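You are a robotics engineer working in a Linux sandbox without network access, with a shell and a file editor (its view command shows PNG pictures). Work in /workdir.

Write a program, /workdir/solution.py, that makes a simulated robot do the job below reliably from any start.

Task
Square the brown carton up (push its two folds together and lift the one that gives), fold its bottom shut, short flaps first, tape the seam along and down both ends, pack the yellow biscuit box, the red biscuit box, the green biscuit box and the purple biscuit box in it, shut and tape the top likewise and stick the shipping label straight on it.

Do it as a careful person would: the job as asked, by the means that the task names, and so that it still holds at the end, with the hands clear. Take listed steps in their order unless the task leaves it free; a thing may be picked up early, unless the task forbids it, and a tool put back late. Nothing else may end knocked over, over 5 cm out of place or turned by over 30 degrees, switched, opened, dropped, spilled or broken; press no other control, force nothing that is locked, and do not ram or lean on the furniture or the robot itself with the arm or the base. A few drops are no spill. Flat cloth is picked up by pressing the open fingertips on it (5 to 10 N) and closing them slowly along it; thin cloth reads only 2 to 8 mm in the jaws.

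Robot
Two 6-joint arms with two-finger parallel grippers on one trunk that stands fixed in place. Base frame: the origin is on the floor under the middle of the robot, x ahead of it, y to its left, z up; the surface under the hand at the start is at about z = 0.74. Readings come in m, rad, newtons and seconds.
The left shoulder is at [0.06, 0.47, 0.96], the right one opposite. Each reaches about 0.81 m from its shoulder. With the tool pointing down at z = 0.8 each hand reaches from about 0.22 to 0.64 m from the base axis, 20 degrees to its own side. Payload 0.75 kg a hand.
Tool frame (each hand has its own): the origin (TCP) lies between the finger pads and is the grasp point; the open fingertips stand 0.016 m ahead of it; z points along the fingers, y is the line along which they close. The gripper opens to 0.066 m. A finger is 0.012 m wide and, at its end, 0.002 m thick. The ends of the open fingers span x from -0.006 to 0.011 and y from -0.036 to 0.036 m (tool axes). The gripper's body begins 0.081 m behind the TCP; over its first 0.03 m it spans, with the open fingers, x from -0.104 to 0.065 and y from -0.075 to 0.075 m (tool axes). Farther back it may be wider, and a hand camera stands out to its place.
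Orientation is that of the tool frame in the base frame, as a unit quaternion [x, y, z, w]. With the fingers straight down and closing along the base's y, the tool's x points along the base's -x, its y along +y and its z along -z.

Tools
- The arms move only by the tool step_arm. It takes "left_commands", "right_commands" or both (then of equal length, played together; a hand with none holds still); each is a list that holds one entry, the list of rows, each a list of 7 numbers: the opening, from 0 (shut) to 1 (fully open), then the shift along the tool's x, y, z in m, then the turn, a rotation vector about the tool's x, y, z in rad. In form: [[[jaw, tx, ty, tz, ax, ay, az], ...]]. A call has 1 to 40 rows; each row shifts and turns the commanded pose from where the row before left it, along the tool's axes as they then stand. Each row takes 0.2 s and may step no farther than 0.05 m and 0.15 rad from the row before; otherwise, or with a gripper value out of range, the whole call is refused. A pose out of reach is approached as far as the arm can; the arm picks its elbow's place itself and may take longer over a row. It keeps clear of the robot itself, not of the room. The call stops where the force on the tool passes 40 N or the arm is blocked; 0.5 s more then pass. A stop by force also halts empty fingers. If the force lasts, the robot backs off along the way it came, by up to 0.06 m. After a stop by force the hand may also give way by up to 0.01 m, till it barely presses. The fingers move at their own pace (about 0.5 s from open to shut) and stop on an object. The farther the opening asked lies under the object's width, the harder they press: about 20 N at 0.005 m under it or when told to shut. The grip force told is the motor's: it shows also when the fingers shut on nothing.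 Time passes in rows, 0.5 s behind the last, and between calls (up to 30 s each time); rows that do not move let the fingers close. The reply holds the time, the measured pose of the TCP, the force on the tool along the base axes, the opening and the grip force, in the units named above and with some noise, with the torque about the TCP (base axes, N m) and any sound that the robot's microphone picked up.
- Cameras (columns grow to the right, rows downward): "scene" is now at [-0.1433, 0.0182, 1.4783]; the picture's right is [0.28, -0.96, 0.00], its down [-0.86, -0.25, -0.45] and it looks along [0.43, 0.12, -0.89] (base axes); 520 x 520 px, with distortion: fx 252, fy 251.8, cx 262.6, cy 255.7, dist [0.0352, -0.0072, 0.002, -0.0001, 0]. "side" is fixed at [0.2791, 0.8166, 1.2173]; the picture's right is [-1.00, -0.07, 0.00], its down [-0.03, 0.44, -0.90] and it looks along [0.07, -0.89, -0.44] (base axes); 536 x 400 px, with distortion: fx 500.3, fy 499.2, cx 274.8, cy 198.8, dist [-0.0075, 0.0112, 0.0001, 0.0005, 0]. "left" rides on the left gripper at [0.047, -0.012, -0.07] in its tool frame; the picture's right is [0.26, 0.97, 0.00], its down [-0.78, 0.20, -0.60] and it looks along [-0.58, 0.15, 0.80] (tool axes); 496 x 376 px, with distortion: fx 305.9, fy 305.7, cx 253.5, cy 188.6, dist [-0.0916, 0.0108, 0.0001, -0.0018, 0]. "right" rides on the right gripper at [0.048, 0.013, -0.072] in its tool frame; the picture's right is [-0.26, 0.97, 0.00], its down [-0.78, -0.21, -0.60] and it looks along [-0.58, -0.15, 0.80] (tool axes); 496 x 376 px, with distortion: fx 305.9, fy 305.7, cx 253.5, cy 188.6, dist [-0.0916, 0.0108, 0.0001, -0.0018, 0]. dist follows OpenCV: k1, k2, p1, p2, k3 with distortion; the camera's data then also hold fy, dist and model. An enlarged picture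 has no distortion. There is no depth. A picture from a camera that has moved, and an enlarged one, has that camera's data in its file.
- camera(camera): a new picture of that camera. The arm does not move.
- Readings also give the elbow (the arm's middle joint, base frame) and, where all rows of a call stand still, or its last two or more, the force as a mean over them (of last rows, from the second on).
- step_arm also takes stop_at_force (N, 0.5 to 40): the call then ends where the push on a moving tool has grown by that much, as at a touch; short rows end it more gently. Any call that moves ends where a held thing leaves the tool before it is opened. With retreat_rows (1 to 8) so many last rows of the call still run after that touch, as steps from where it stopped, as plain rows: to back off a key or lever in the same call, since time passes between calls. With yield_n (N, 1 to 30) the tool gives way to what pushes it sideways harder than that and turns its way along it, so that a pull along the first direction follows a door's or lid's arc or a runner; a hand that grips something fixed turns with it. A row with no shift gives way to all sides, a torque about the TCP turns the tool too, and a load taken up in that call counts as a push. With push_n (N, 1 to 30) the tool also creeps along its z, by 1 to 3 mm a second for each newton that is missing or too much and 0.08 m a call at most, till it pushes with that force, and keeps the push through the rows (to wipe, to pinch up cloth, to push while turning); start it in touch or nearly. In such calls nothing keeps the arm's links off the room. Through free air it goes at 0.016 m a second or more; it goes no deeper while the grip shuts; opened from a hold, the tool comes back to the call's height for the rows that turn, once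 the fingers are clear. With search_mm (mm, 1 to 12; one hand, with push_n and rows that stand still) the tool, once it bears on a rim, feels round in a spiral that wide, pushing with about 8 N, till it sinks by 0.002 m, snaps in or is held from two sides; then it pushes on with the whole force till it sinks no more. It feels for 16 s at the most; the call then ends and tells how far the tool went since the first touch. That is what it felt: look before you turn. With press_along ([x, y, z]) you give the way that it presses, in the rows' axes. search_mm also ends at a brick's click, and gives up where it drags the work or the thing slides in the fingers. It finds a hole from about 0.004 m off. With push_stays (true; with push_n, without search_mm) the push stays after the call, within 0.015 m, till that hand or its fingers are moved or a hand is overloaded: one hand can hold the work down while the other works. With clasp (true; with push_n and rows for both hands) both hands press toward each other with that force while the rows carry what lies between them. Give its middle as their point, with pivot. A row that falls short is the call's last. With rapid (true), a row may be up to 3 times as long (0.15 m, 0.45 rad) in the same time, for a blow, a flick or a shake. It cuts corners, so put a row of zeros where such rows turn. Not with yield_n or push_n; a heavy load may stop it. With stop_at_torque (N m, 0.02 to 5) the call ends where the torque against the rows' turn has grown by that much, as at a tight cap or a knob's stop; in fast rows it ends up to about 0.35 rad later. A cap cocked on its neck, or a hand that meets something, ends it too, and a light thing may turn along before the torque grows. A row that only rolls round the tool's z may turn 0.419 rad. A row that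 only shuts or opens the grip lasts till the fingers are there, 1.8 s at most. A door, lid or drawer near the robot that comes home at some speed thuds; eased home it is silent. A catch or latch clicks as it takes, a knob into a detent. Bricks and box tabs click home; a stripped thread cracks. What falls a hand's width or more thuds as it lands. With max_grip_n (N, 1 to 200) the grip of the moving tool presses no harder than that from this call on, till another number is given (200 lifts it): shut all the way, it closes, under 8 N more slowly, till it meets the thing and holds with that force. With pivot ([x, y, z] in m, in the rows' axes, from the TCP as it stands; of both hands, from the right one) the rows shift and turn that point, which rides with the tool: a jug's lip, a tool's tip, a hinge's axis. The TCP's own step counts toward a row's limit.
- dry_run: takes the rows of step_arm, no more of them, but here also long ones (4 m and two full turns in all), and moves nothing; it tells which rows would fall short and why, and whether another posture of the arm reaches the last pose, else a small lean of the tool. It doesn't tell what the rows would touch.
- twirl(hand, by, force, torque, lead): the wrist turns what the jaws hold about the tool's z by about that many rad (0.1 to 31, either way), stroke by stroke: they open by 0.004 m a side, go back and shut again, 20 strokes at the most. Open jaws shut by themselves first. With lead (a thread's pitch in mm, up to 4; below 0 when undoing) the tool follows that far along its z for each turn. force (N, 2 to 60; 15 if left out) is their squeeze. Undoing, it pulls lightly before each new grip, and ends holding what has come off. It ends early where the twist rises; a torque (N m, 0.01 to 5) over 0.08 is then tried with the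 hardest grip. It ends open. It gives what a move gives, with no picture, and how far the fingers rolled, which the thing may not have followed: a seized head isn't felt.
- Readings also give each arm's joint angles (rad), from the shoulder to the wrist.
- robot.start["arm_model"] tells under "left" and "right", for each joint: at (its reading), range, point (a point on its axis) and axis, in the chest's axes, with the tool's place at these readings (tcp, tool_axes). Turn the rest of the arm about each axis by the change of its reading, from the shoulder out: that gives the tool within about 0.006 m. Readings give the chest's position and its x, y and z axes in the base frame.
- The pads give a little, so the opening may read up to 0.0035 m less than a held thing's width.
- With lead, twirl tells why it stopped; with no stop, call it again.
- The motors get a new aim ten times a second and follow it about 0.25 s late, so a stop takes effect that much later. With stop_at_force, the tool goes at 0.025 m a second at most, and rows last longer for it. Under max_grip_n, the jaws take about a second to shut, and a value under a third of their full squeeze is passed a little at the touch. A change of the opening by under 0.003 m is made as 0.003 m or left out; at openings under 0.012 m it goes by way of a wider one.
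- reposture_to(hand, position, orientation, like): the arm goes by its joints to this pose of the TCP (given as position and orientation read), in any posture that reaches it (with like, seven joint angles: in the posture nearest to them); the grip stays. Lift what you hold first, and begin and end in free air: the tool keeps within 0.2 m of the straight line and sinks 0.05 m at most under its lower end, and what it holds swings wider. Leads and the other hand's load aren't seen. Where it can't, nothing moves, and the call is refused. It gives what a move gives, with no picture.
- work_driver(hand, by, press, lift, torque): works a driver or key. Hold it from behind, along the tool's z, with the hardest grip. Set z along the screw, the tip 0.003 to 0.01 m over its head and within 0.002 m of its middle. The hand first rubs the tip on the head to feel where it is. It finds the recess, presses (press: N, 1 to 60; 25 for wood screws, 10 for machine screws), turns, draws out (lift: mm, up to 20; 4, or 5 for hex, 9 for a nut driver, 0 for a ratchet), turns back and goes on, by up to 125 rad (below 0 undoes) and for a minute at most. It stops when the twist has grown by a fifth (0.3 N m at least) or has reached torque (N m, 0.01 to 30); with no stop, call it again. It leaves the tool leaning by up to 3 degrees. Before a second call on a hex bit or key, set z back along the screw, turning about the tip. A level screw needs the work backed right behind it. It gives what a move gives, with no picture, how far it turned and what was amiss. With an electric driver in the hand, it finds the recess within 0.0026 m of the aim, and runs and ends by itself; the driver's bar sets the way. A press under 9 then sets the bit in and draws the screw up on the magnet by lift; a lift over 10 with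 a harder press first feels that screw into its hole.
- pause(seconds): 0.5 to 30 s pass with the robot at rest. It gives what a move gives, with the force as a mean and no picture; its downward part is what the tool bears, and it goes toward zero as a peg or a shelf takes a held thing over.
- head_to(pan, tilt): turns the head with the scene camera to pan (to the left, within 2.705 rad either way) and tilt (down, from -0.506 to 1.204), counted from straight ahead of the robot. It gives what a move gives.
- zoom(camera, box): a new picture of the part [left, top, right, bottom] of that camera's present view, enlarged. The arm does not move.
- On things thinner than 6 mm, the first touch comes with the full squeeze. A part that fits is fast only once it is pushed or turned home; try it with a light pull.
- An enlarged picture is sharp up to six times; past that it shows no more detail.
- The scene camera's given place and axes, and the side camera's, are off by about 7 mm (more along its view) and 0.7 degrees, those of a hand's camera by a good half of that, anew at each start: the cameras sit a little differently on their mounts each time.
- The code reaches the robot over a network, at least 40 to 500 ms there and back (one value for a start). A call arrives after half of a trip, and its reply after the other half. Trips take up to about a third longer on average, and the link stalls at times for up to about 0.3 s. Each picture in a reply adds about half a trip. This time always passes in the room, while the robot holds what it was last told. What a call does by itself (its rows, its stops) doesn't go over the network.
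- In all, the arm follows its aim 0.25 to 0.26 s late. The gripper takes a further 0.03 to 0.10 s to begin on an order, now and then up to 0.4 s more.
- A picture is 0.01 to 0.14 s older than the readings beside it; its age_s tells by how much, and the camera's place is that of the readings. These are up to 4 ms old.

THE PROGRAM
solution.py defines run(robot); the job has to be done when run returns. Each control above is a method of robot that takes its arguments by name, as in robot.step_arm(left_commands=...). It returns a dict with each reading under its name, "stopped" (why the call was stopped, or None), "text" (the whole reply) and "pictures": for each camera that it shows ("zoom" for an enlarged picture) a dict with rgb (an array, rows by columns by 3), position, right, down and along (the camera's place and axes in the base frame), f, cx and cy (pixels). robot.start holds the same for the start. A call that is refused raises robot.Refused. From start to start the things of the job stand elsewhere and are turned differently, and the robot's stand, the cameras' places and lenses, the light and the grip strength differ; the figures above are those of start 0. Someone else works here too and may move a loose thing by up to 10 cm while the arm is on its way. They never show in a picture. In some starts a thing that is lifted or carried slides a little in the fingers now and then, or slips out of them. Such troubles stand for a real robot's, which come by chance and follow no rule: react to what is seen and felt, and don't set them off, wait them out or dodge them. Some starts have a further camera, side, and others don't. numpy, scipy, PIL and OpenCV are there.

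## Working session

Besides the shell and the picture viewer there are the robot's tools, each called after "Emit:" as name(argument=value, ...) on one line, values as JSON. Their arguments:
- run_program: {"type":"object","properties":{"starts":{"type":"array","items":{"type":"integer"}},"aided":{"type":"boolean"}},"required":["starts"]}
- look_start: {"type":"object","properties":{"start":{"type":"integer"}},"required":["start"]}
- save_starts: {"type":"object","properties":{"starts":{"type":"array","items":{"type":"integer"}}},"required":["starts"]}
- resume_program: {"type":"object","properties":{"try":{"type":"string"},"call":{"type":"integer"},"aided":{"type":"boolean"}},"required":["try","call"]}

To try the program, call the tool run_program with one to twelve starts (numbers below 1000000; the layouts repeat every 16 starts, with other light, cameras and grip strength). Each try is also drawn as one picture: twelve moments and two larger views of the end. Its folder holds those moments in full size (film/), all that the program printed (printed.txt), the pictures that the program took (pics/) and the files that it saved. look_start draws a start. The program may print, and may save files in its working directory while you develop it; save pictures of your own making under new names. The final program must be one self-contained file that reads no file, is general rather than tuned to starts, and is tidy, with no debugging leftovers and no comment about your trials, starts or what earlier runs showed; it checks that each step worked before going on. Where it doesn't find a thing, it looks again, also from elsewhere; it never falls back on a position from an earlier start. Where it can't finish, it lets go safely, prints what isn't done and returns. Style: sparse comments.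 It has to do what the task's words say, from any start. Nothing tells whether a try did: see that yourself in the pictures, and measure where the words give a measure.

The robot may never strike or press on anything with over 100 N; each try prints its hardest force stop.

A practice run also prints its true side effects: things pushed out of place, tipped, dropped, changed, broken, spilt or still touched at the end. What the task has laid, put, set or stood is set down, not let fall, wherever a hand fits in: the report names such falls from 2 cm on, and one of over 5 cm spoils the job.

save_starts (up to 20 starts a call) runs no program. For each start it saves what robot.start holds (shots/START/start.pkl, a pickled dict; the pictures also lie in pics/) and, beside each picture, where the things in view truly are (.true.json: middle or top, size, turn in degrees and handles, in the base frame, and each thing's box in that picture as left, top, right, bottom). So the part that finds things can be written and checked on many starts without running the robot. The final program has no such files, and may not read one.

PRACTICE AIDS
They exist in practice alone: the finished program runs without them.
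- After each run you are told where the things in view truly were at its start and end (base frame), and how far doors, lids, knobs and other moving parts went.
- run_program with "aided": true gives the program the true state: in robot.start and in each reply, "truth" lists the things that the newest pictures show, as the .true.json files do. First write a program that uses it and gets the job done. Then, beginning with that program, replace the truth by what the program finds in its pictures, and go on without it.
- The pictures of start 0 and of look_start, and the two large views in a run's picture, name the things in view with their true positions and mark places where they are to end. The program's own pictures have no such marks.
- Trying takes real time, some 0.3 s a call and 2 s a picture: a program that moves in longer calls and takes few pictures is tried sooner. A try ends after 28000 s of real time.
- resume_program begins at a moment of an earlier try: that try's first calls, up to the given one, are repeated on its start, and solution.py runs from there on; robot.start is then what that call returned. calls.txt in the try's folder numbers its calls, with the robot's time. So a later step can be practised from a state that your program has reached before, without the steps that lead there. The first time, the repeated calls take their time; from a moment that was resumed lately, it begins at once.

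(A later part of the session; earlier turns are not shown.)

View /workdir/tmp/m.png

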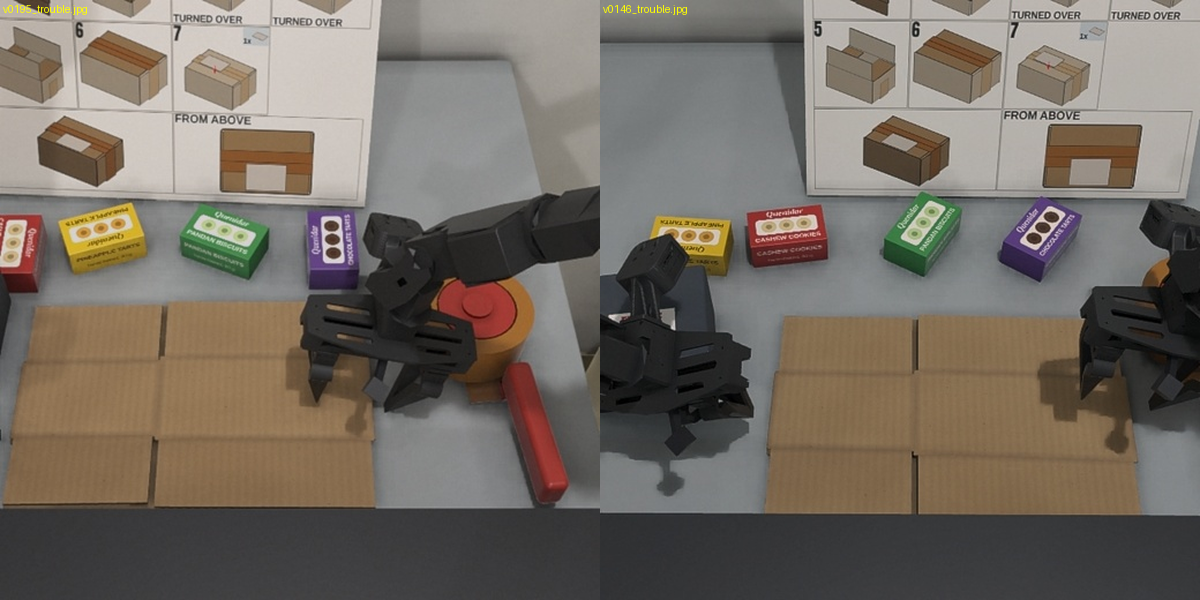

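```bash
cd /workdir && cat src/room.py
```

```text
@cache
def grid(lo, hi, step=0.012):
    axes = [np.linspace(a, b, 2 + int((b - a) / step)) for a, b in zip(lo, hi)]
    P = np.stack(np.meshgrid(*axes), -1).reshape(-1, 3)
    return P[(np.isclose(P, lo) | np.isclose(P, hi)).sum(1) >= 1]


def finger_corners(s):
    """Cross-section of the +y finger, shut, at s behind its tip."""
    t = min(s, 0.065)
    return [(x, y, TIP - s) for x in (-0.003 - 0.34 * t, 0.01 + 0.29 * t) for y in (0.087 * t, 0.0015 + 0.36 * t)]


FINGER = np.array([p for s in np.arange(0, 0.091, 0.009) for p in finger_corners(s)])
BODY = np.vstack([grid(*b) for b in (((-0.018, -0.075, -0.101), (0.018, 0.075, -0.076)),
                                     ((0.035, -0.027, -0.097), (0.063, 0.027, -0.072)),
                                     ((-0.112, -0.025, -0.134), (-0.03, 0.025, -0.091)),
                                     ((-0.035, -0.03, -0.23), (0.035, 0.03, -0.101)))])


def hand_points(T, jaw, fingers=True):
    side = FINGER + [0, 0.033 * jaw, 0]
    return at(T, np.vstack([BODY, side, side * [1, -1, 1]]) if fingers else BODY)


class Block:
    """A cuboid or drum: its middle as a frame, its size and its colour."""

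    def __init__(self, T, size, colour=None, drum=False):
        self.T, self.half, self.colour, self.drum = T, np.array(size) / 2, colour, drum

    @cached_property
    def bounds(self):
        reach = np.abs(self.T[:3, :3]) @ self.half
        return (self.T[:3, 3] - reach).tolist(), (self.T[:3, 3] + reach).tolist()

    def meets(self, lo, hi):
        return all(a < d and c < b for a, b, c, d in zip(lo, hi, *self.bounds))

    def gap(self, P):
        P = at(inv(self.T), P)
        d = np.column_stack([np.hypot(P[:, 0], P[:, 1]), np.abs(P[:, 2])]) - self.half[1:] if self.drum else np.abs(P) - self.half
        return float((np.linalg.norm(np.maximum(d, 0), axis=1) + np.minimum(d.max(1), 0)).min())

    def points(self):
        return at(self.T, grid(tuple(-self.half), tuple(self.half), 0.02))

    def hit(self, eye, rays):
        """How far each ray goes to meet it, and the normal there."""
        o, d = at(inv(self.T), eye) / self.half, rays @ self.T[:3, :3] / self.half + 1e-9
        near, far = (-np.sign(d) - o) / d, (np.sign(d) - o) / d
        if self.drum:
            a, b = (d[:, :2] ** 2).sum(1), d[:, :2] @ o[:2]
            root = np.sqrt(np.maximum(b * b - a * (o[:2] @ o[:2] - 1), 0))
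            near[:, :2], far[:, :2] = ((-b - root) / a)[:, None], ((-b + root) / a)[:, None]
        t = near.max(1)
        return np.where((t > 0) & (t < far.min(1)), t, np.inf), self.T[:3, :3].T[near.argmax(1)]

    def edges(self, eye, step):
        """Points along its edges in units of its half size, and the edges' directions."""
        def spread(length):
            n = int(length / step) + 1
            return (np.arange(n) + 0.5) * 2 / n - 1

        lines, corners = [], [(a, b) for a in (-1, 1) for b in (-1, 1)]
        if self.drum:
            o = at(inv(self.T), eye)[:2] / self.half[:2]
            sides = np.arctan2(o[1], o[0]) + np.array([-1, 1]) * np.arccos(1 / max(1, np.hypot(*o)))
            corners = list(zip(np.cos(sides), np.sin(sides)))
            lines = [([cos(a), sin(a), z], [-sin(a), cos(a), 0]) for a in 180 * spread(6.3 * self.half[0]) for z in (-1, 1)]
        for k in (2,) if self.drum else range(3):
            lines += [(np.insert(np.array(c, float), k, t), np.eye(3)[k]) for c in corners for t in spread(2 * self.half[k])]
        return np.array(lines).swapaxes(0, 1)


DECK = Block(frame(None, [-0.13, 0, 0.787]), [0.6, 1.3, 0.092])


HAND = [Block(frame(None, p), size) for p, size in (([0.003, 0, -0.03], [0.04, 0.09, 0.092]),
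                                                    ([0, 0, -0.089], [0.036, 0.15, 0.025]),
                                                    ([0.045, 0, -0.085], [0.036, 0.054, 0.025]),
                                                    ([-0.07, 0, -0.113], [0.084, 0.05, 0.043]),
                                                    ([0, 0, -0.17], [0.07, 0.06, 0.13]))]


def forearm(hand, q):
    T = pose_for(hand, np.r_[q[:4], 0, 0])
    return Block(T @ frame(None, [0, 0, -WRIST - FORE / 2]), [0.06, 0.06, FORE])


def gap(P, blocks, table=True, most=0.045):
    lo, hi = (P.min(0) - most).tolist(), (P.max(0) + most).tolist()
    return min([most] + [lo[2] + most - TABLE] * table + [b.gap(P) for b in blocks if b.meets(lo, hi)])


def sweep(hand, a, b):
    """Postures from a to b, each within one row of the last; only the wrist's pitch moves while it is straight."""
    stops = [a, b]
    if a[4] * b[4] < 0:
        middle = a + (b - a) * np.clip(a[4] / (a[4] - b[4]), 0.3, 0.7)
        stops[1:1] = [np.r_[middle[:4], 0.3 * np.sign(q[4]), middle[5]] for q in (a, b)]
    way = []
    for a, b in zip(stops, stops[1:]):
        poses = [pose_for(hand, q) for q in np.linspace(a, b, 9)]
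        n = 8 * max(max(np.linalg.norm(B[:3, 3] - A[:3, 3]) / 0.038, np.linalg.norm(rotvec(A[:3, :3].T @ B[:3, :3])) / 0.125)
                    for A, B in zip(poses, poses[1:]))
        way += list(np.linspace(a, b, 2 + int(max(n, np.abs(b - a).max() / 0.18)))[1:])
    return way


def free_way(hand, start, end, shape, blocks, spare=0.03):
    """Postures from start to end that keep the hand clear of the blocks, as far as its two ends allow."""
    def clearance(q):
        return gap(at(pose_for(hand, q), shape), blocks)

    def exits(q):
        T = pose_for(hand, q)
        out = np.sign(SHOULDER[hand][1]) * Y
        ways = [[q]]
        for d in (0.07 * Z, -0.07 * T[:3, 2], 0.14 * Z, 0.1 * Z + 0.12 * out, 0.22 * Z + 0.1 * out):
            way = [q]
            for P in between(T, shifted(T, d), 0.035):
                way.append(joints_for(hand, P, way[-1]))
                if slack(way[-1]) < 0.02 or np.abs(way[-1] - way[-2]).max() > 0.5:
                    break
            else:
                ways.append(way)
        aloft = postures(hand, frame(aim(-Z, Y), [0.27, 0.33 * out[1], 1.05]))[0][:3]
        ways += [w + sweep(hand, w[-1], np.r_[aloft, w[-1][3:]]) for w in ways[:4]]
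        return [(w, min(map(clearance, w))) for w in ways]

    enough = min(spare, clearance(start) - 0.002, clearance(end) - 0.002)
    pairs = sorted(((a, b) for a in exits(start) for b in exits(end)), key=lambda p: len(p[0][0]) + len(p[1][0]))
    best = (-1.0, None)
    for (a, gap_a), (b, gap_b) in pairs:
        if min(gap_a, gap_b) > best[0]:
            middle = sweep(hand, a[-1], b[-1])
            gaps = [clearance(q) for q in middle]
            inner = min(gaps[3:-3], default=spare) - spare + enough
            best = max(best, (min(gap_a, gap_b, inner, *gaps), a[1:] + middle + b[-2::-1]), key=lambda r: r[0])
            if best[0] >= enough:
                break
    return best[1]


class Rehearsal(Rig):
    """Goes through moves in thought, and rates them 1 if they leave enough room, else less."""

    def __init__(self, rig, floor):
        self.reply = rig.reply
        self.room, self.load, self.arms = dict(rig.room), dict(rig.load), copy.deepcopy(rig.arms)
        self.rating, self.floor = 1.0, floor
        self.in_the_way, self.swept = set(), [np.zeros((0, 3))]

    def rate(self, value, what):
        self.rating = min(self.rating, value)
        if self.rating <= self.floor:
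            raise Failed(f"no room: {what}")

    def clear(self, P, what, spare, deck):
        self.swept.append(P[P[:, 2] < TABLE + 0.05])
        lo, hi = (P.min(0) - 0.02).tolist(), (P.max(0) + 0.02).tolist()
        for name, block in self.room.items():
            if name != "carton" and (deck or name != "deck") and block.meets(lo, hi):
                rating = block.gap(P) / (deck if name == "deck" else spare)
                if name not in BISCUITS:
                    self.rate(rating, f"{what} and {name}")
                elif rating < 0.7:
                    self.in_the_way.add(name)

    def fits(self, block):
        flat_lying = block.half[2] < 0.01
        self.clear(block.points(), "carton", 0.008, 0 if flat_lying else 0.014)

    def play(self, steps, pushes):
        rows = list(zip(*steps.values()))
        for poses in rows:
            for hand, T in zip(steps, poses):
                arm = self.arms[hand]
                change = np.abs(T - arm.goal)
                if max(change[:, 3].max() / 0.01, change.max() / 0.08) > (1e-4 if poses is rows[-1] else 1):
                    q = joints_for(hand, T, arm.q)
                    if slack(q) < 0 or np.abs(q - arm.q).max() > 0.7:
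                        raise Failed(f"the {hand} hand cannot reach {np.round(T[:3, 3], 2)}")
                    self.rate(min(slack(q) / 0.05, (abs(q[4]) - 0.08) / 0.08), f"{hand} joints")
                    arm.goal, arm.q = T, q
                    self.inspect(hand)

    def inspect(self, hand):
        arm = self.arms[hand]
        body, loads = at(arm.goal, BODY), [at(arm.goal, block.points()) for block in self.load[hand]]
        self.clear(hand_points(arm.goal, arm.jaw), f"{hand} hand", 0.012, 0.02)
        self.rate((body[:, 2].min() - TABLE) / 0.015, f"{hand} hand and table")
        for P in loads:
            self.clear(P, f"{hand} load", 0.012, 0.02)
        if np.linalg.norm(arm.goal[:3, 3] - self.goal(OTHER[hand])[:3, 3]) < 0.4:
            self.rate(gap(np.vstack([body, *loads]), self.blocks(OTHER[hand])[1:], False, 0.012) / 0.01, "the two arms")

    def travel(self, hand, end):
        self.arms[hand].rebase(pose_for(hand, end), end)
        self.inspect(hand)

    def pose(self, hand):
        return self.arms[hand].goal

    def listen(self):
        return "rip"

    def pause(self, seconds):
        pass

    def check_grip(self, hand, what, least, most):
        pass
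```

```bash
cd /workdir && sed -n '1,394p' src/core.py
```

```text
import copy
import math
from contextlib import suppress
from functools import cache, cached_property, partial
from itertools import islice, product
from math import acos, atan2, degrees, hypot, pi

import cv2
import numpy as np
from scipy.optimize import least_squares
from scipy.spatial.transform import Rotation as Rot

TABLE = 0.74
TIP = 0.016
HANDS = ("left", "right")
SIGNS = (("left", 1), ("right", -1))
OTHER = {"left": "right", "right": "left"}
X, Y, Z = np.eye(3)
IDENTITY = np.eye(4)
# The carton: half its inner length and width, the height of its walls and of its flaps.
LONG, WIDE, WALL, FLAP = 0.1, 0.067, 0.091, 0.068
BISCUITS = ("yellow", "red", "green", "purple")
BOX = np.array([0.08, 0.05, 0.033])
ROLLER = np.array([0.2345, -0.0335, 0])


class Failed(Exception):
    pass


def unit(v):
    v = np.asarray(v, float)
    return v / np.linalg.norm(v)


def turn(axis, deg):
    return rotation(np.radians(deg) * axis)


def rotation(vector):
    return cv2.Rodrigues(np.array(vector, float))[0]


def wrap(deg, period=360.0):
    return (deg + period / 2) % period - period / 2


def steps(first, last, step):
    return np.arange(first, last + step / 2, step)


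def ranked(cost, *options):
    return sorted(product(*options), key=lambda choice: cost(*choice))


def frame(R=None, p=(0, 0, 0)):
    T = IDENTITY.copy()
    if R is not None:
        T[:3, :3] = R
    T[:3, 3] = p
    return T


def inv(T):
    return frame(T[:3, :3].T, -T[:3, :3].T @ T[:3, 3])


def at(T, p):
    return np.asarray(p, float) @ T[:3, :3].T + T[:3, 3]


def shifted(T, d):
    return frame(T[:3, :3], T[:3, 3] + d)


def sin(deg):
    return math.sin(math.radians(deg))


def cos(deg):
    return math.cos(math.radians(deg))


def flat(x, y, z, yaw):
    return frame(turn(Z, yaw), [x, y, z])


def yaw_of(T):
    return np.degrees(np.arctan2(T[1, 0], T[0, 0]))


def place_of(T):
    return [*T[:2, 3], yaw_of(T)]


def rotvec(R):
    return cv2.Rodrigues(np.ascontiguousarray(R))[0].ravel()


def aim(z, y):
    """Tool axes with the fingers along z, closing along y."""
    z = unit(z)
    y = unit(np.asarray(y, float) - z * (z @ y))
    return np.column_stack([np.cross(y, z), y, z])


def tip_at(p, R, side=0.0):
    """Tool pose that puts the fingertips at p."""
    return frame(R, np.asarray(p, float) - R @ [0, side, TIP])


def blend(A, B, s):
    R = A[:3, :3] @ rotation(s * rotvec(A[:3, :3].T @ B[:3, :3]))
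    return frame(R, A[:3, 3] + s * (B[:3, 3] - A[:3, 3]))


DOWN = aim(-Z, Y)
PARK = {"left": frame(DOWN, [0.27, 0.5, 1.06]), "right": frame(DOWN, [0.27, -0.52, 1.06])}
SHOULDER = {"left": np.array([0.06, 0.47, 0.96]), "right": np.array([0.06, -0.47, 0.96])}
UPPER, FORE, WRIST, CROOK = np.hypot(0.3, 0.06), 0.3, 0.1997, np.arctan2(0.06, 0.3)
STIFFNESS = np.array([85, 250, 220, 65, 130, 10])
LIMITS = np.array([[-3.054, 3.054], [-1.815, 1.221], [0.035, 3.106], [-3.054, 3.054], [-1.832, 2.199], [-3.054, 3.054]])
# How each arm truly differs from what its readings assume: at its base, in its joints' zeros and at its tool.
FAULTLESS = np.eye(4), np.zeros(6), np.eye(4)
FAULTS = dict.fromkeys(HANDS, FAULTLESS)


def postures(hand, T):
    """The sets of six joint angles that give a tool pose, limits aside."""
    s = 1.0 if hand == "right" else -1.0
    base, zero, tool = FAULTS[hand]
    T = inv(base) @ T @ inv(tool)
    x, y, z = (T[:3, 3] - WRIST * T[:3, 2] - SHOULDER[hand]).tolist()
    head, r, d = atan2(y, x), hypot(x, y), hypot(x, y, z)
    if not abs(UPPER - FORE) < d < UPPER + FORE:
        return []
    lean = atan2(r, z) - acos((UPPER ** 2 + d * d - FORE ** 2) / (2 * UPPER * d))
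    down, out = UPPER * cos(degrees(lean)) - z, r - UPPER * sin(degrees(lean))
    axes = np.array([[-down * x, -down * y, -out * r], [-y * FORE, x * FORE, 0], [out * x, out * y, -down * r]]) / (r * FORE)
    M = (axes @ T[:3, :3]).tolist()
    bend, a, b = acos(max(-1, min(1, M[2][2]))), atan2(M[1][2], M[0][2]), atan2(M[2][1], -M[2][0])
    arm = s * head, lean - CROOK, atan2(down, out) + pi / 2 - lean + CROOK
    return list(wrap(np.array([(*arm, s * a, bend, s * b), (*arm, s * (a + pi), -bend, s * (b + pi))]) - zero, 2 * pi))


def joints_for(hand, T, near):
    """The posture for T that follows on from near, or None."""
    options = [near + wrap(q - near, 2 * np.pi) for q in postures(hand, T)]
    return min(options, key=lambda q: np.abs(q - near)[3:].sum(), default=None)


def pose_for(hand, q, faults=None):
    s = 1.0 if hand == "right" else -1.0
    base, zero, tool = faults or FAULTS[hand]
    head, lean, elbow, roll, pitch, spin = np.degrees(q + zero) * [s, 1, 1, s, 1, s]
    upper = turn(Z, head) @ turn(Y, lean)
    fore = upper @ turn(Y, elbow)
    R = fore @ turn(Z, roll) @ turn(Y, pitch) @ turn(Z, spin)
    return base @ frame(R, SHOULDER[hand] + upper @ [0.06, 0, 0.3] + FORE * fore[:, 2] + WRIST * R[:, 2]) @ tool


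def yielding(hand, q, force):
    """How far the joints' aim has to lead for the fingertips to push with this force."""
    tips = [at(pose_for(hand, q + d), [0, 0, TIP]) for d in np.vstack([np.zeros(6), 1e-4 * np.eye(6)])]
    return (np.array(tips[1:]) - tips[0]) @ force / (1e-4 * STIFFNESS)


def slack(q):
    return -1.0 if q is None else min((q - LIMITS[:, 0]).min(), (LIMITS[:, 1] - q).min())


def between(A, B, step=0.02, swing=0.1):
    n = max(np.linalg.norm(B[:3, 3] - A[:3, 3]) / step, np.linalg.norm(rotvec(A[:3, :3].T @ B[:3, :3])) / swing)
    n = max(1, int(np.ceil(n - 1e-6)))
    return [blend(A, B, (k + 1) / n) for k in range(n)]


def margin(hand, path, q):
    """How far a path stays from the joint limits and a straight wrist, and its last posture."""
    worst = 1.0
    for A, B in zip(path[:1] + path, path):
        for T in between(A, B, 0.03, 0.15):
            last, q = q, joints_for(hand, T, q)
            if q is None or worst < 0:
                return -1.0, last
            worst = min(worst, slack(q), abs(q[4]) - 0.12, 0.6 - np.abs(q - last).max())
    return worst, q


def best_posture(hand, path):
    """The posture to begin a path in, and the margin that it keeps."""
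    rated = [(margin(hand, path, q)[0], q) for q in postures(hand, path[0])]
    return max(rated, key=lambda r: min(r[0], 0.25) - 0.02 * abs(r[1][3]), default=(-1.0, None))


class Arm:
    """One arm's aim, and the lead that its command needs to overcome joint friction."""

    def __init__(self, hand):
        self.hand, self.jaw = hand, 1.0
        self.band = np.array([[-6, -18, -4, -6, -5, -6], [6, 6, 12, 6, 4, 6]]) * 1e-3

    def rebase(self, pose, q, told=None):
        self.goal, self.cmd = pose, told
        self.q, self.lead, self.push = q, np.zeros(6), np.zeros(3)

    def command(self, T, q=None, push=None):
        q = joints_for(self.hand, T, self.q) if q is None else q
        self.lead = np.clip(self.lead + 6 * (q - self.q), *self.band)
        self.push = self.push if push is None else push
        lead = self.lead + (yielding(self.hand, q, self.push) if self.push.any() else 0)
        last, self.goal, self.q, self.cmd = self.cmd, T, q, pose_for(self.hand, q + lead, FAULTLESS)
        D = inv(last) @ self.cmd
        over = max(np.linalg.norm(D[:3, 3]) / 0.0495, np.linalg.norm(rotvec(D[:3, :3])) / 0.1485)
        if over > 1:
            self.cmd = blend(last, self.cmd, 1 / over)
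            D = inv(last) @ self.cmd
        return [float(v) for v in (self.jaw, *D[:3, 3], *rotvec(D[:3, :3]))]

    def learn(self, measured, retry):
        miss = wrap(self.q - joints_for(self.hand, measured, self.q), 2 * np.pi)
        for j, e in enumerate(np.clip(miss, -0.02, 0.02)):
            for side in (0, 1):
                if abs(self.lead[j] - self.band[side, j]) < 5e-4:
                    self.band[side, j] += e * (0.9 if retry else 0.4)
                    self.band[1 - side, j] += 0.25 * e
                    break
            if self.band[1, j] - self.band[0, j] < 0.004:
                self.band[:, j] = self.band[:, j].mean() + np.array([-0.002, 0.002])
            if retry and abs(e) > (0.0012 if j < 3 else 0.003):
                self.lead[j] = self.band[int(e > 0), j]


class Rig:
    """The two arms, commanded by poses in the base frame."""

    floor = -0.6

    def __init__(self, robot):
        self.robot = robot
        self.reply, self.sounds = robot.start, ""
        self.room, self.in_the_way = {"deck": DECK}, set()
        self.load = {h: [] for h in HANDS}
        self.arms = {h: Arm(h) for h in HANDS}
        FAULTS.update(dict.fromkeys(HANDS, FAULTLESS))
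        self.rebase(*HANDS)

    def told(self, hand):
        return frame(Rot.from_quat(self.reply[hand + "_orientation"]).as_matrix(), self.reply[hand + "_position"])

    def pose(self, hand):
        q = self.joints(hand)
        return self.told(hand) @ inv(pose_for(hand, q, FAULTLESS)) @ pose_for(hand, q)

    def tip(self, hand):
        return at(self.pose(hand), [0, 0, TIP])

    def goal(self, hand):
        return self.arms[hand].goal

    def lag(self, hand):
        return at(self.goal(hand), [0, 0, TIP]) - self.tip(hand)

    def step(self, **commands):
        self.reply = self.robot.step_arm(**commands)
        self.sounds += "".join(line for line in self.reply["text"].split("\n") if line.startswith("heard"))

    def listen(self):
        """What has been heard since the last time."""
        sounds, self.sounds = self.sounds, ""
        return sounds

    def pause(self, seconds):
        self.reply = self.robot.pause(seconds=seconds)

    def joints(self, hand):
        return np.delete(np.array(self.reply[hand + "_joint angles"]), 2)

    def opening(self, hand):
        return self.reply[hand + "_opening"]

    def check_grip(self, hand, what, least, most):
        if not least <= self.opening(hand) <= most:
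            raise Failed(f"the {what} is not in the {hand} hand")

    def move(self, left=None, right=None, speed=0.2, spin=0.65, jaw=None, push=None, rest=0):
        """Play both hands through their poses together; jaw and push map a hand to its new opening and force."""
        paths = {h: list(np.reshape(p, (-1, 4, 4))) for h, p in zip(HANDS, (left, right)) if p is not None}
        for h, width in (jaw or {}).items():
            self.arms[h].jaw = width
        for h in [*(jaw or {}), *(push or {})]:
            paths.setdefault(h, [self.goal(h)])
        steps = {h: [self.goal(h)] for h in paths}
        for i in range(max(map(len, paths.values()))):
            ends = {h: (steps[h][-1], p[min(i, len(p) - 1)]) for h, p in paths.items()}
            n = max(max(np.linalg.norm(B[:3, 3] - A[:3, 3]) / min(0.2 * speed, 0.042),
                        np.linalg.norm(rotvec(A[:3, :3].T @ B[:3, :3])) / min(0.2 * spin, 0.135))
                    for A, B in ends.values())
            n = max(1, int(np.ceil(n - 1e-6)))
            for h, (A, B) in ends.items():
                steps[h] += [blend(A, B, (k + 1) / n) for k in range(n)]
        pushes = {h: (self.arms[h].push, np.array((push or {}).get(h, self.arms[h].push), float)) for h in steps}
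        rise = max(int(np.linalg.norm(b - a) / 4) + 1 for a, b in pushes.values())
        steps = {h: s[1:] + s[-1:] * (rise + 1 - len(s)) for h, s in steps.items()}
        pushes = {h: list(np.linspace(a, b, len(steps[h]) + 1)[1:]) + [b] * rest for h, (a, b) in pushes.items()}
        self.play({h: s + s[-1:] * rest for h, s in steps.items()}, pushes)

    def play(self, steps, pushes):
        for h, s in steps.items():
            q = self.arms[h].q
            for T in s:
                q = joints_for(h, T, q)
                if slack(q) < 0:
                    raise Failed(f"the {h} hand cannot reach {np.round(T[:3, 3], 2)}")
        for first in range(0, len(next(iter(steps.values()))), 40):
            rows = {h + "_commands": [[self.arms[h].command(T, push=f) for T, f in list(zip(s, pushes[h]))[first:first + 40]]]
                    for h, s in steps.items()}
            self.step(**rows)
            why = self.halted(steps)
            if why or max(np.linalg.norm(self.lag(h)) for h in steps) > 0.075:
                self.rebase(*(HANDS if self.reply["stopped"] else steps))
                raise Failed(why or "a hand was held back")

    def go(self, hand, path=None, **options):
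        for name in ("jaw", "push"):
            if name in options:
                options[name] = {hand: options[name]}
        self.move(**{hand: path}, **options)

    def enter(self, hand, path):
        """Through free air to the first pose of a path, in a posture that can follow all of it."""
        path = list(np.reshape(path, (-1, 4, 4)))
        arm = self.arms[hand]
        rated = [(margin(hand, path, q)[0], q) for q in postures(hand, path[0])]
        rated = sorted((r for r in rated if r[0] > 0), key=lambda r: 0.03 * np.abs(r[1] - arm.q).max() - min(r[0], 0.15))
        if not rated:
            raise Failed(f"the {hand} hand cannot follow its way from {np.round(path[0][:3, 3], 2)}")
        self.travel(hand, rated[0][1])

    def travel(self, hand, end):
        arm = self.arms[hand]
        shape = np.vstack([hand_points(frame(), max(arm.jaw, self.opening(hand) / 0.066)), *(b.points() for b in self.load[hand])])
        for _ in range(3):
            way = free_way(hand, arm.q, end, shape, [*self.room.values(), *self.blocks(OTHER[hand])])
            for first in range(0, len(way), 40):
                rows = [arm.command(pose_for(hand, q), q) for q in way[first:first + 40]]
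                self.step(**{hand + "_commands": [rows]})
                if self.halted([hand]) or np.abs(self.joints(hand) - arm.q).max() > 0.4:
                    break
            else:
                return
            self.rebase(*(HANDS if self.reply["stopped"] else [hand]))
        raise Failed(f"the {hand} arm did not get to {np.round(pose_for(hand, end)[:3, 3], 2)}")

    def parked(self, hand):
        return np.allclose(self.goal(hand), PARK[hand], atol=0.05)

    def park(self, *hands):
        for hand in hands or HANDS:
            if not self.parked(hand):
                self.enter(hand, PARK[hand])

    def fits(self, block):
        """Announce where the carton is about to be."""
        self.room["carton"] = block

    def blocks(self, hand):
        """The room that a hand takes up, with its forearm and its load."""
        arm = self.arms[hand]
        return [*carried(arm.goal, HAND + self.load[hand]), forearm(hand, arm.q)]

    def halted(self, hands):
        """Why the last call did not end as planned, or None."""
        short = [h for h in hands if f"{h} hand out of reach" in self.reply["text"]]
        return self.reply["stopped"] or (f"the {short[0]} hand fell short" if short else None)

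    def rebase(self, *hands):
        """Make the measured poses the commanded ones, here as on the robot."""
        for h in hands:
            self.arms[h].rebase(self.pose(h), self.joints(h), self.told(h))

    def settle(self, *hands, within=0.0012, tries=3):
        """In free air, trim the command until the hands stand where they were aimed."""
        for n in range(tries + 1):
            off = [h for h in hands if np.linalg.norm(self.lag(h)) > within]
            if not off or n == tries:
                break
            for h in off:
                self.arms[h].learn(self.pose(h), retry=True)
            self.move(**{h: self.goal(h) for h in off}, rest=1)

    def place(self, left=None, right=None, within=0.0012, **options):
        self.move(left, right, rest=1, **options)
        self.settle(*[h for h, p in zip(HANDS, (left, right)) if p is not None], within=within)
```

```bash
cd /workdir && sed -n '/## step 10 .* try 0/,/## step 10 .* try 1/p' runs/089_start12/log.txt | cut -c1-190 | grep -v "held 0" | tail -42; grep "see carton" runs/089_start12/log.txt | tail -12 | cut -c1-200
```

```text
  660 hanging: lag [-4 3 -5] [5 -4 3] o 42.9 21.6 0.371 -0.030 28 th90 bt90 ft90 lt90 rt90 roller [24 -278 37] lean 19
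  666 swung: lag [-4 4 -5] [1 -2 -2] o 42.9 21.6 0.371 -0.030 28 th90 bt90 ft90 lt90 rt90 roller [-214 -370 61] lean -1
  672 poised (-0.04, 0.045, -10): lag [-4 4 -5] [1 -0 1] o 42.9 21.6 0.371 -0.030 28 th90 bt90 ft90 lt90 rt90 roller [-2 -38 47] lean -10
   674 heard: rip
  674 [-0.025  0.016 -8.     0.002]: lag [-4 4 -5] [-1 2 4] o 42.9 21.6 0.371 -0.030 28 th90 bt90 ft90 lt90 rt90 roller [-1 -30 15] lean -7
  676 [-0.025  0.012 -8.     0.002]: lag [-4 4 -4] [-1 0 0] o 42.9 21.6 0.371 -0.030 28 th90 bt90 ft90 lt90 rt90 roller [-1 -26 14] lean -8
   678 heard: rip
  678 [-0.085  0.012 -8.     0.004]: lag [-4 4 -4] [3 -1 0] o 42.9 21.6 0.371 -0.030 28 th90 bt90 ft90 lt91 rt91 roller [-1 -82 14] lean -8
  680 [ -0.085   0.03  -10.   ]: lag [-4 4 -5] [-0 1 2] o 42.9 21.6 0.371 -0.030 28 th90 bt90 ft90 lt91 rt91 roller [-5 -88 31] lean -10
   682 heard: snap
  682 [ -0.15   0.09 -20.  ]: lag [-4 4 -5] [-1 2 -4] o 42.9 21.6 0.371 -0.030 28 th90 bt90 ft90 lt91 rt91 roller [-3 -153 97] lean -20
  690 pinned: lag [-4 -0 -6] [-1 2 -8] o 0.0 21.6 0.371 -0.030 28 th90 bt90 ft90 lt90 rt90 roller [-0 -155 100] lean -20
  692 see carton [0.371 -0.0292 27.7 90.3 86.4 90 86.7 90] 0.82 0.371 -0.030 28 th90 bt90 ft90 lt90 rt90
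  699 poised (0.145, 0.05, -20): lag [-4 -0 -6] [-0 -1 2] o 0.0 21.6 0.371 -0.030 28 th90 bt90 ft90 lt90 rt90 roller [-0 145 50] lean -20
  706 poised (0.135, -0.034, -8, 0.004): lag [-4 -1 -6] [0 -1 -1] o 0.0 21.6 0.371 -0.030 28 th90 bt90 ft90 lt90 rt90 roller [6 136 -29] lean -8
   708 heard: rip
  708 [ 0.06  -0.034  3.     0.004]: lag [-4 -1 -6] [17 -11 -1] o 0.0 23.0 0.371 -0.030 28 th90 bt90 ft90 lt90 rt90 roller [-0 116 -36] lean -6
   711 heard: rip
  711 [ 0.06  -0.001  3.     0.005]: lag [-5 -1 -6] [18 -12 -1] o 0.0 23.0 0.371 -0.030 28 th90 bt90 ft90 lt90 rt90 roller [-3 115 -2] lean -6
  716 poised (0.1, 0.035, -8): lag [-5 -1 -6] [0 0 -2] o 0.0 21.6 0.371 -0.030 28 th90 bt90 ft90 lt90 rt90 roller [1 99 39] lean -8
   718 heard: rip
  718 [ 0.092  0.012 -4.     0.002]: lag [-5 -1 -6] [2 -1 -0] o 0.0 21.6 0.371 -0.030 28 th90 bt90 ft90 lt90 rt90 roller [-2 93 14] lean -4
   720 heard: rip, rip, rip, rip
  720 [ -0.09    0.012 -10.      0.005]: lag [-5 -1 -6] [1 2 -0] o 0.0 21.6 0.371 -0.030 28 th90 bt90 ft90 lt90 rt90 roller [0 -91 15] lean -10
  722 [ -0.095   0.028 -15.   ]: lag [-5 -1 -6] [-1 2 -12] o 0.0 21.6 0.371 -0.030 28 th90 bt90 ft90 lt90 rt90 roller [4 -99 42] lean -14
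  729 poised (-0.122, 0.034, -80): lag [-5 -1 -6] [-0 0 -1] o 0.0 21.6 0.371 -0.030 28 th90 bt90 ft90 lt90 rt90 roller [-0 -123 36] lean -80
  734 poised (-0.13, -0.006, -80, -0.003): lag [-5 -1 -5] [0 -2 -0] o 0.0 21.6 0.371 -0.030 28 th90 bt90 ft90 lt90 rt90 roller [-5 -129 -4] lean -80
   736 heard: rip
  736 bear -0.115: lag [-5 0 -6] [1 -2 -0] o 0.0 21.9 0.371 -0.029 28 th90 bt90 ft90 lt90 rt90 roller [-3 -116 -10] lean -78
   739 heard: rip
  739 [ -0.115  -0.029 -80.     -0.005]: lag [-5 1 -6] [-1 -3 -1] o 0.0 21.9 0.371 -0.029 28 th90 bt90 ft90 lt90 rt90 roller [-6 -116 -35] lean -78
   742 heard: snap
  742 [ -0.2    0.03 -55.  ]: lag [-5 0 -6] [-4 1 -9] o 0.0 21.9 0.371 -0.029 28 th90 bt90 ft90 lt90 rt90 roller [10 -210 33] lean -53
  744 [ -0.17   0.09 -25.  ]: lag [-5 0 -6] [2 -2 -11] o 0.0 21.9 0.371 -0.029 28 th90 bt90 ft90 lt90 rt90 roller [2 -176 100] lean -23
  746 swung back: lag [-6 -0 -6] [5 2 6] o 0.0 21.6 0.371 -0.029 28 th90 bt90 ft90 lt90 rt90 roller [47 -311 10] lean 14
  748 nose: lag [-6 -0 -5] [1 1 -11] o 0.0 21.9 0.371 -0.029 28 th90 bt90 ft90 lt90 rt90 roller [65 -325 -72] lean 18
  750 half: lag [-6 -1 -5] [-5 -1 -8] o 0.0 21.6 0.371 -0.029 28 th90 bt90 ft90 lt90 rt90 roller [73 -321 -66] lean 29
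  752 laid: lag [-6 -1 -5] [4 4 -1] o 0.0 21.6 0.371 -0.029 28 th90 bt90 ft90 lt90 rt90
  760 see gun [0.459 -0.221 -0.322] 0.70 
  761 see carton [0.371 -0.0293 28.1 90.1 80 90 84.8 90] 0.74 ?
!! TROUBLE 761 the tape does not hold the flaps ['tape']
## step 10 taping the top try 1 call 771 t=1727 real=2448
  772 see carton [0.371 -0.0293 28.1 89.9 61.8 89.5 84.6 89.5] 0.73 ?
  782 see carton [0.37 -0.0279 28.3 88.5 89.9 91.1 87.5 90] 0.73 0.371 -0.029 28 th90 bt90 ft90 lt90 rt90
  827 see carton [0.372 -0.0292 27.9 90 82.7 91.1 86.4 90] 0.75 0.371 -0.029 28 th90 bt90 ft90 lt90 rt90
  893 see carton [0.371 -0.029 28.3 90 78.8 91.1 85.7 90] 0.75 ?
  904 see carton [0.371 -0.0291 28.3 90.1 60.7 91 84.6 89.5] 0.73 ?
  915 see carton [0.371 -0.0282 28.3 88.9 94.4 90 86.4 90] 0.74 0.371 -0.029 28 th90 bt90 ft90 lt90 rt90
  960 see carton [0.371 -0.0288 28 90.1 88.9 90 84.9 90] 0.74 0.371 -0.029 28 th90 bt90 ft90 lt90 rt90
  1017 see carton [0.371 -0.0283 28.2 90 86.2 90 84.5 90] 0.75 0.370 -0.029 29 th90 bt90 ft90 lt90 rt90
  1076 see carton [0.371 -0.0278 28.4 89.9 84.5 90 83.4 90] 0.71 0.370 -0.028 29 th90 bt90 ft90 lt90 rt90
  1146 see carton [0.37 -0.0278 28.8 90 82.3 90 83 90] 0.73 ?
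  1158 see carton [0.37 -0.0278 28.8 90 82.1 90 83 90] 0.73 ?
  1204 see carton [0.37 -0.0268 28.4 90 79.6 90 81.9 90] 0.74 ?
```

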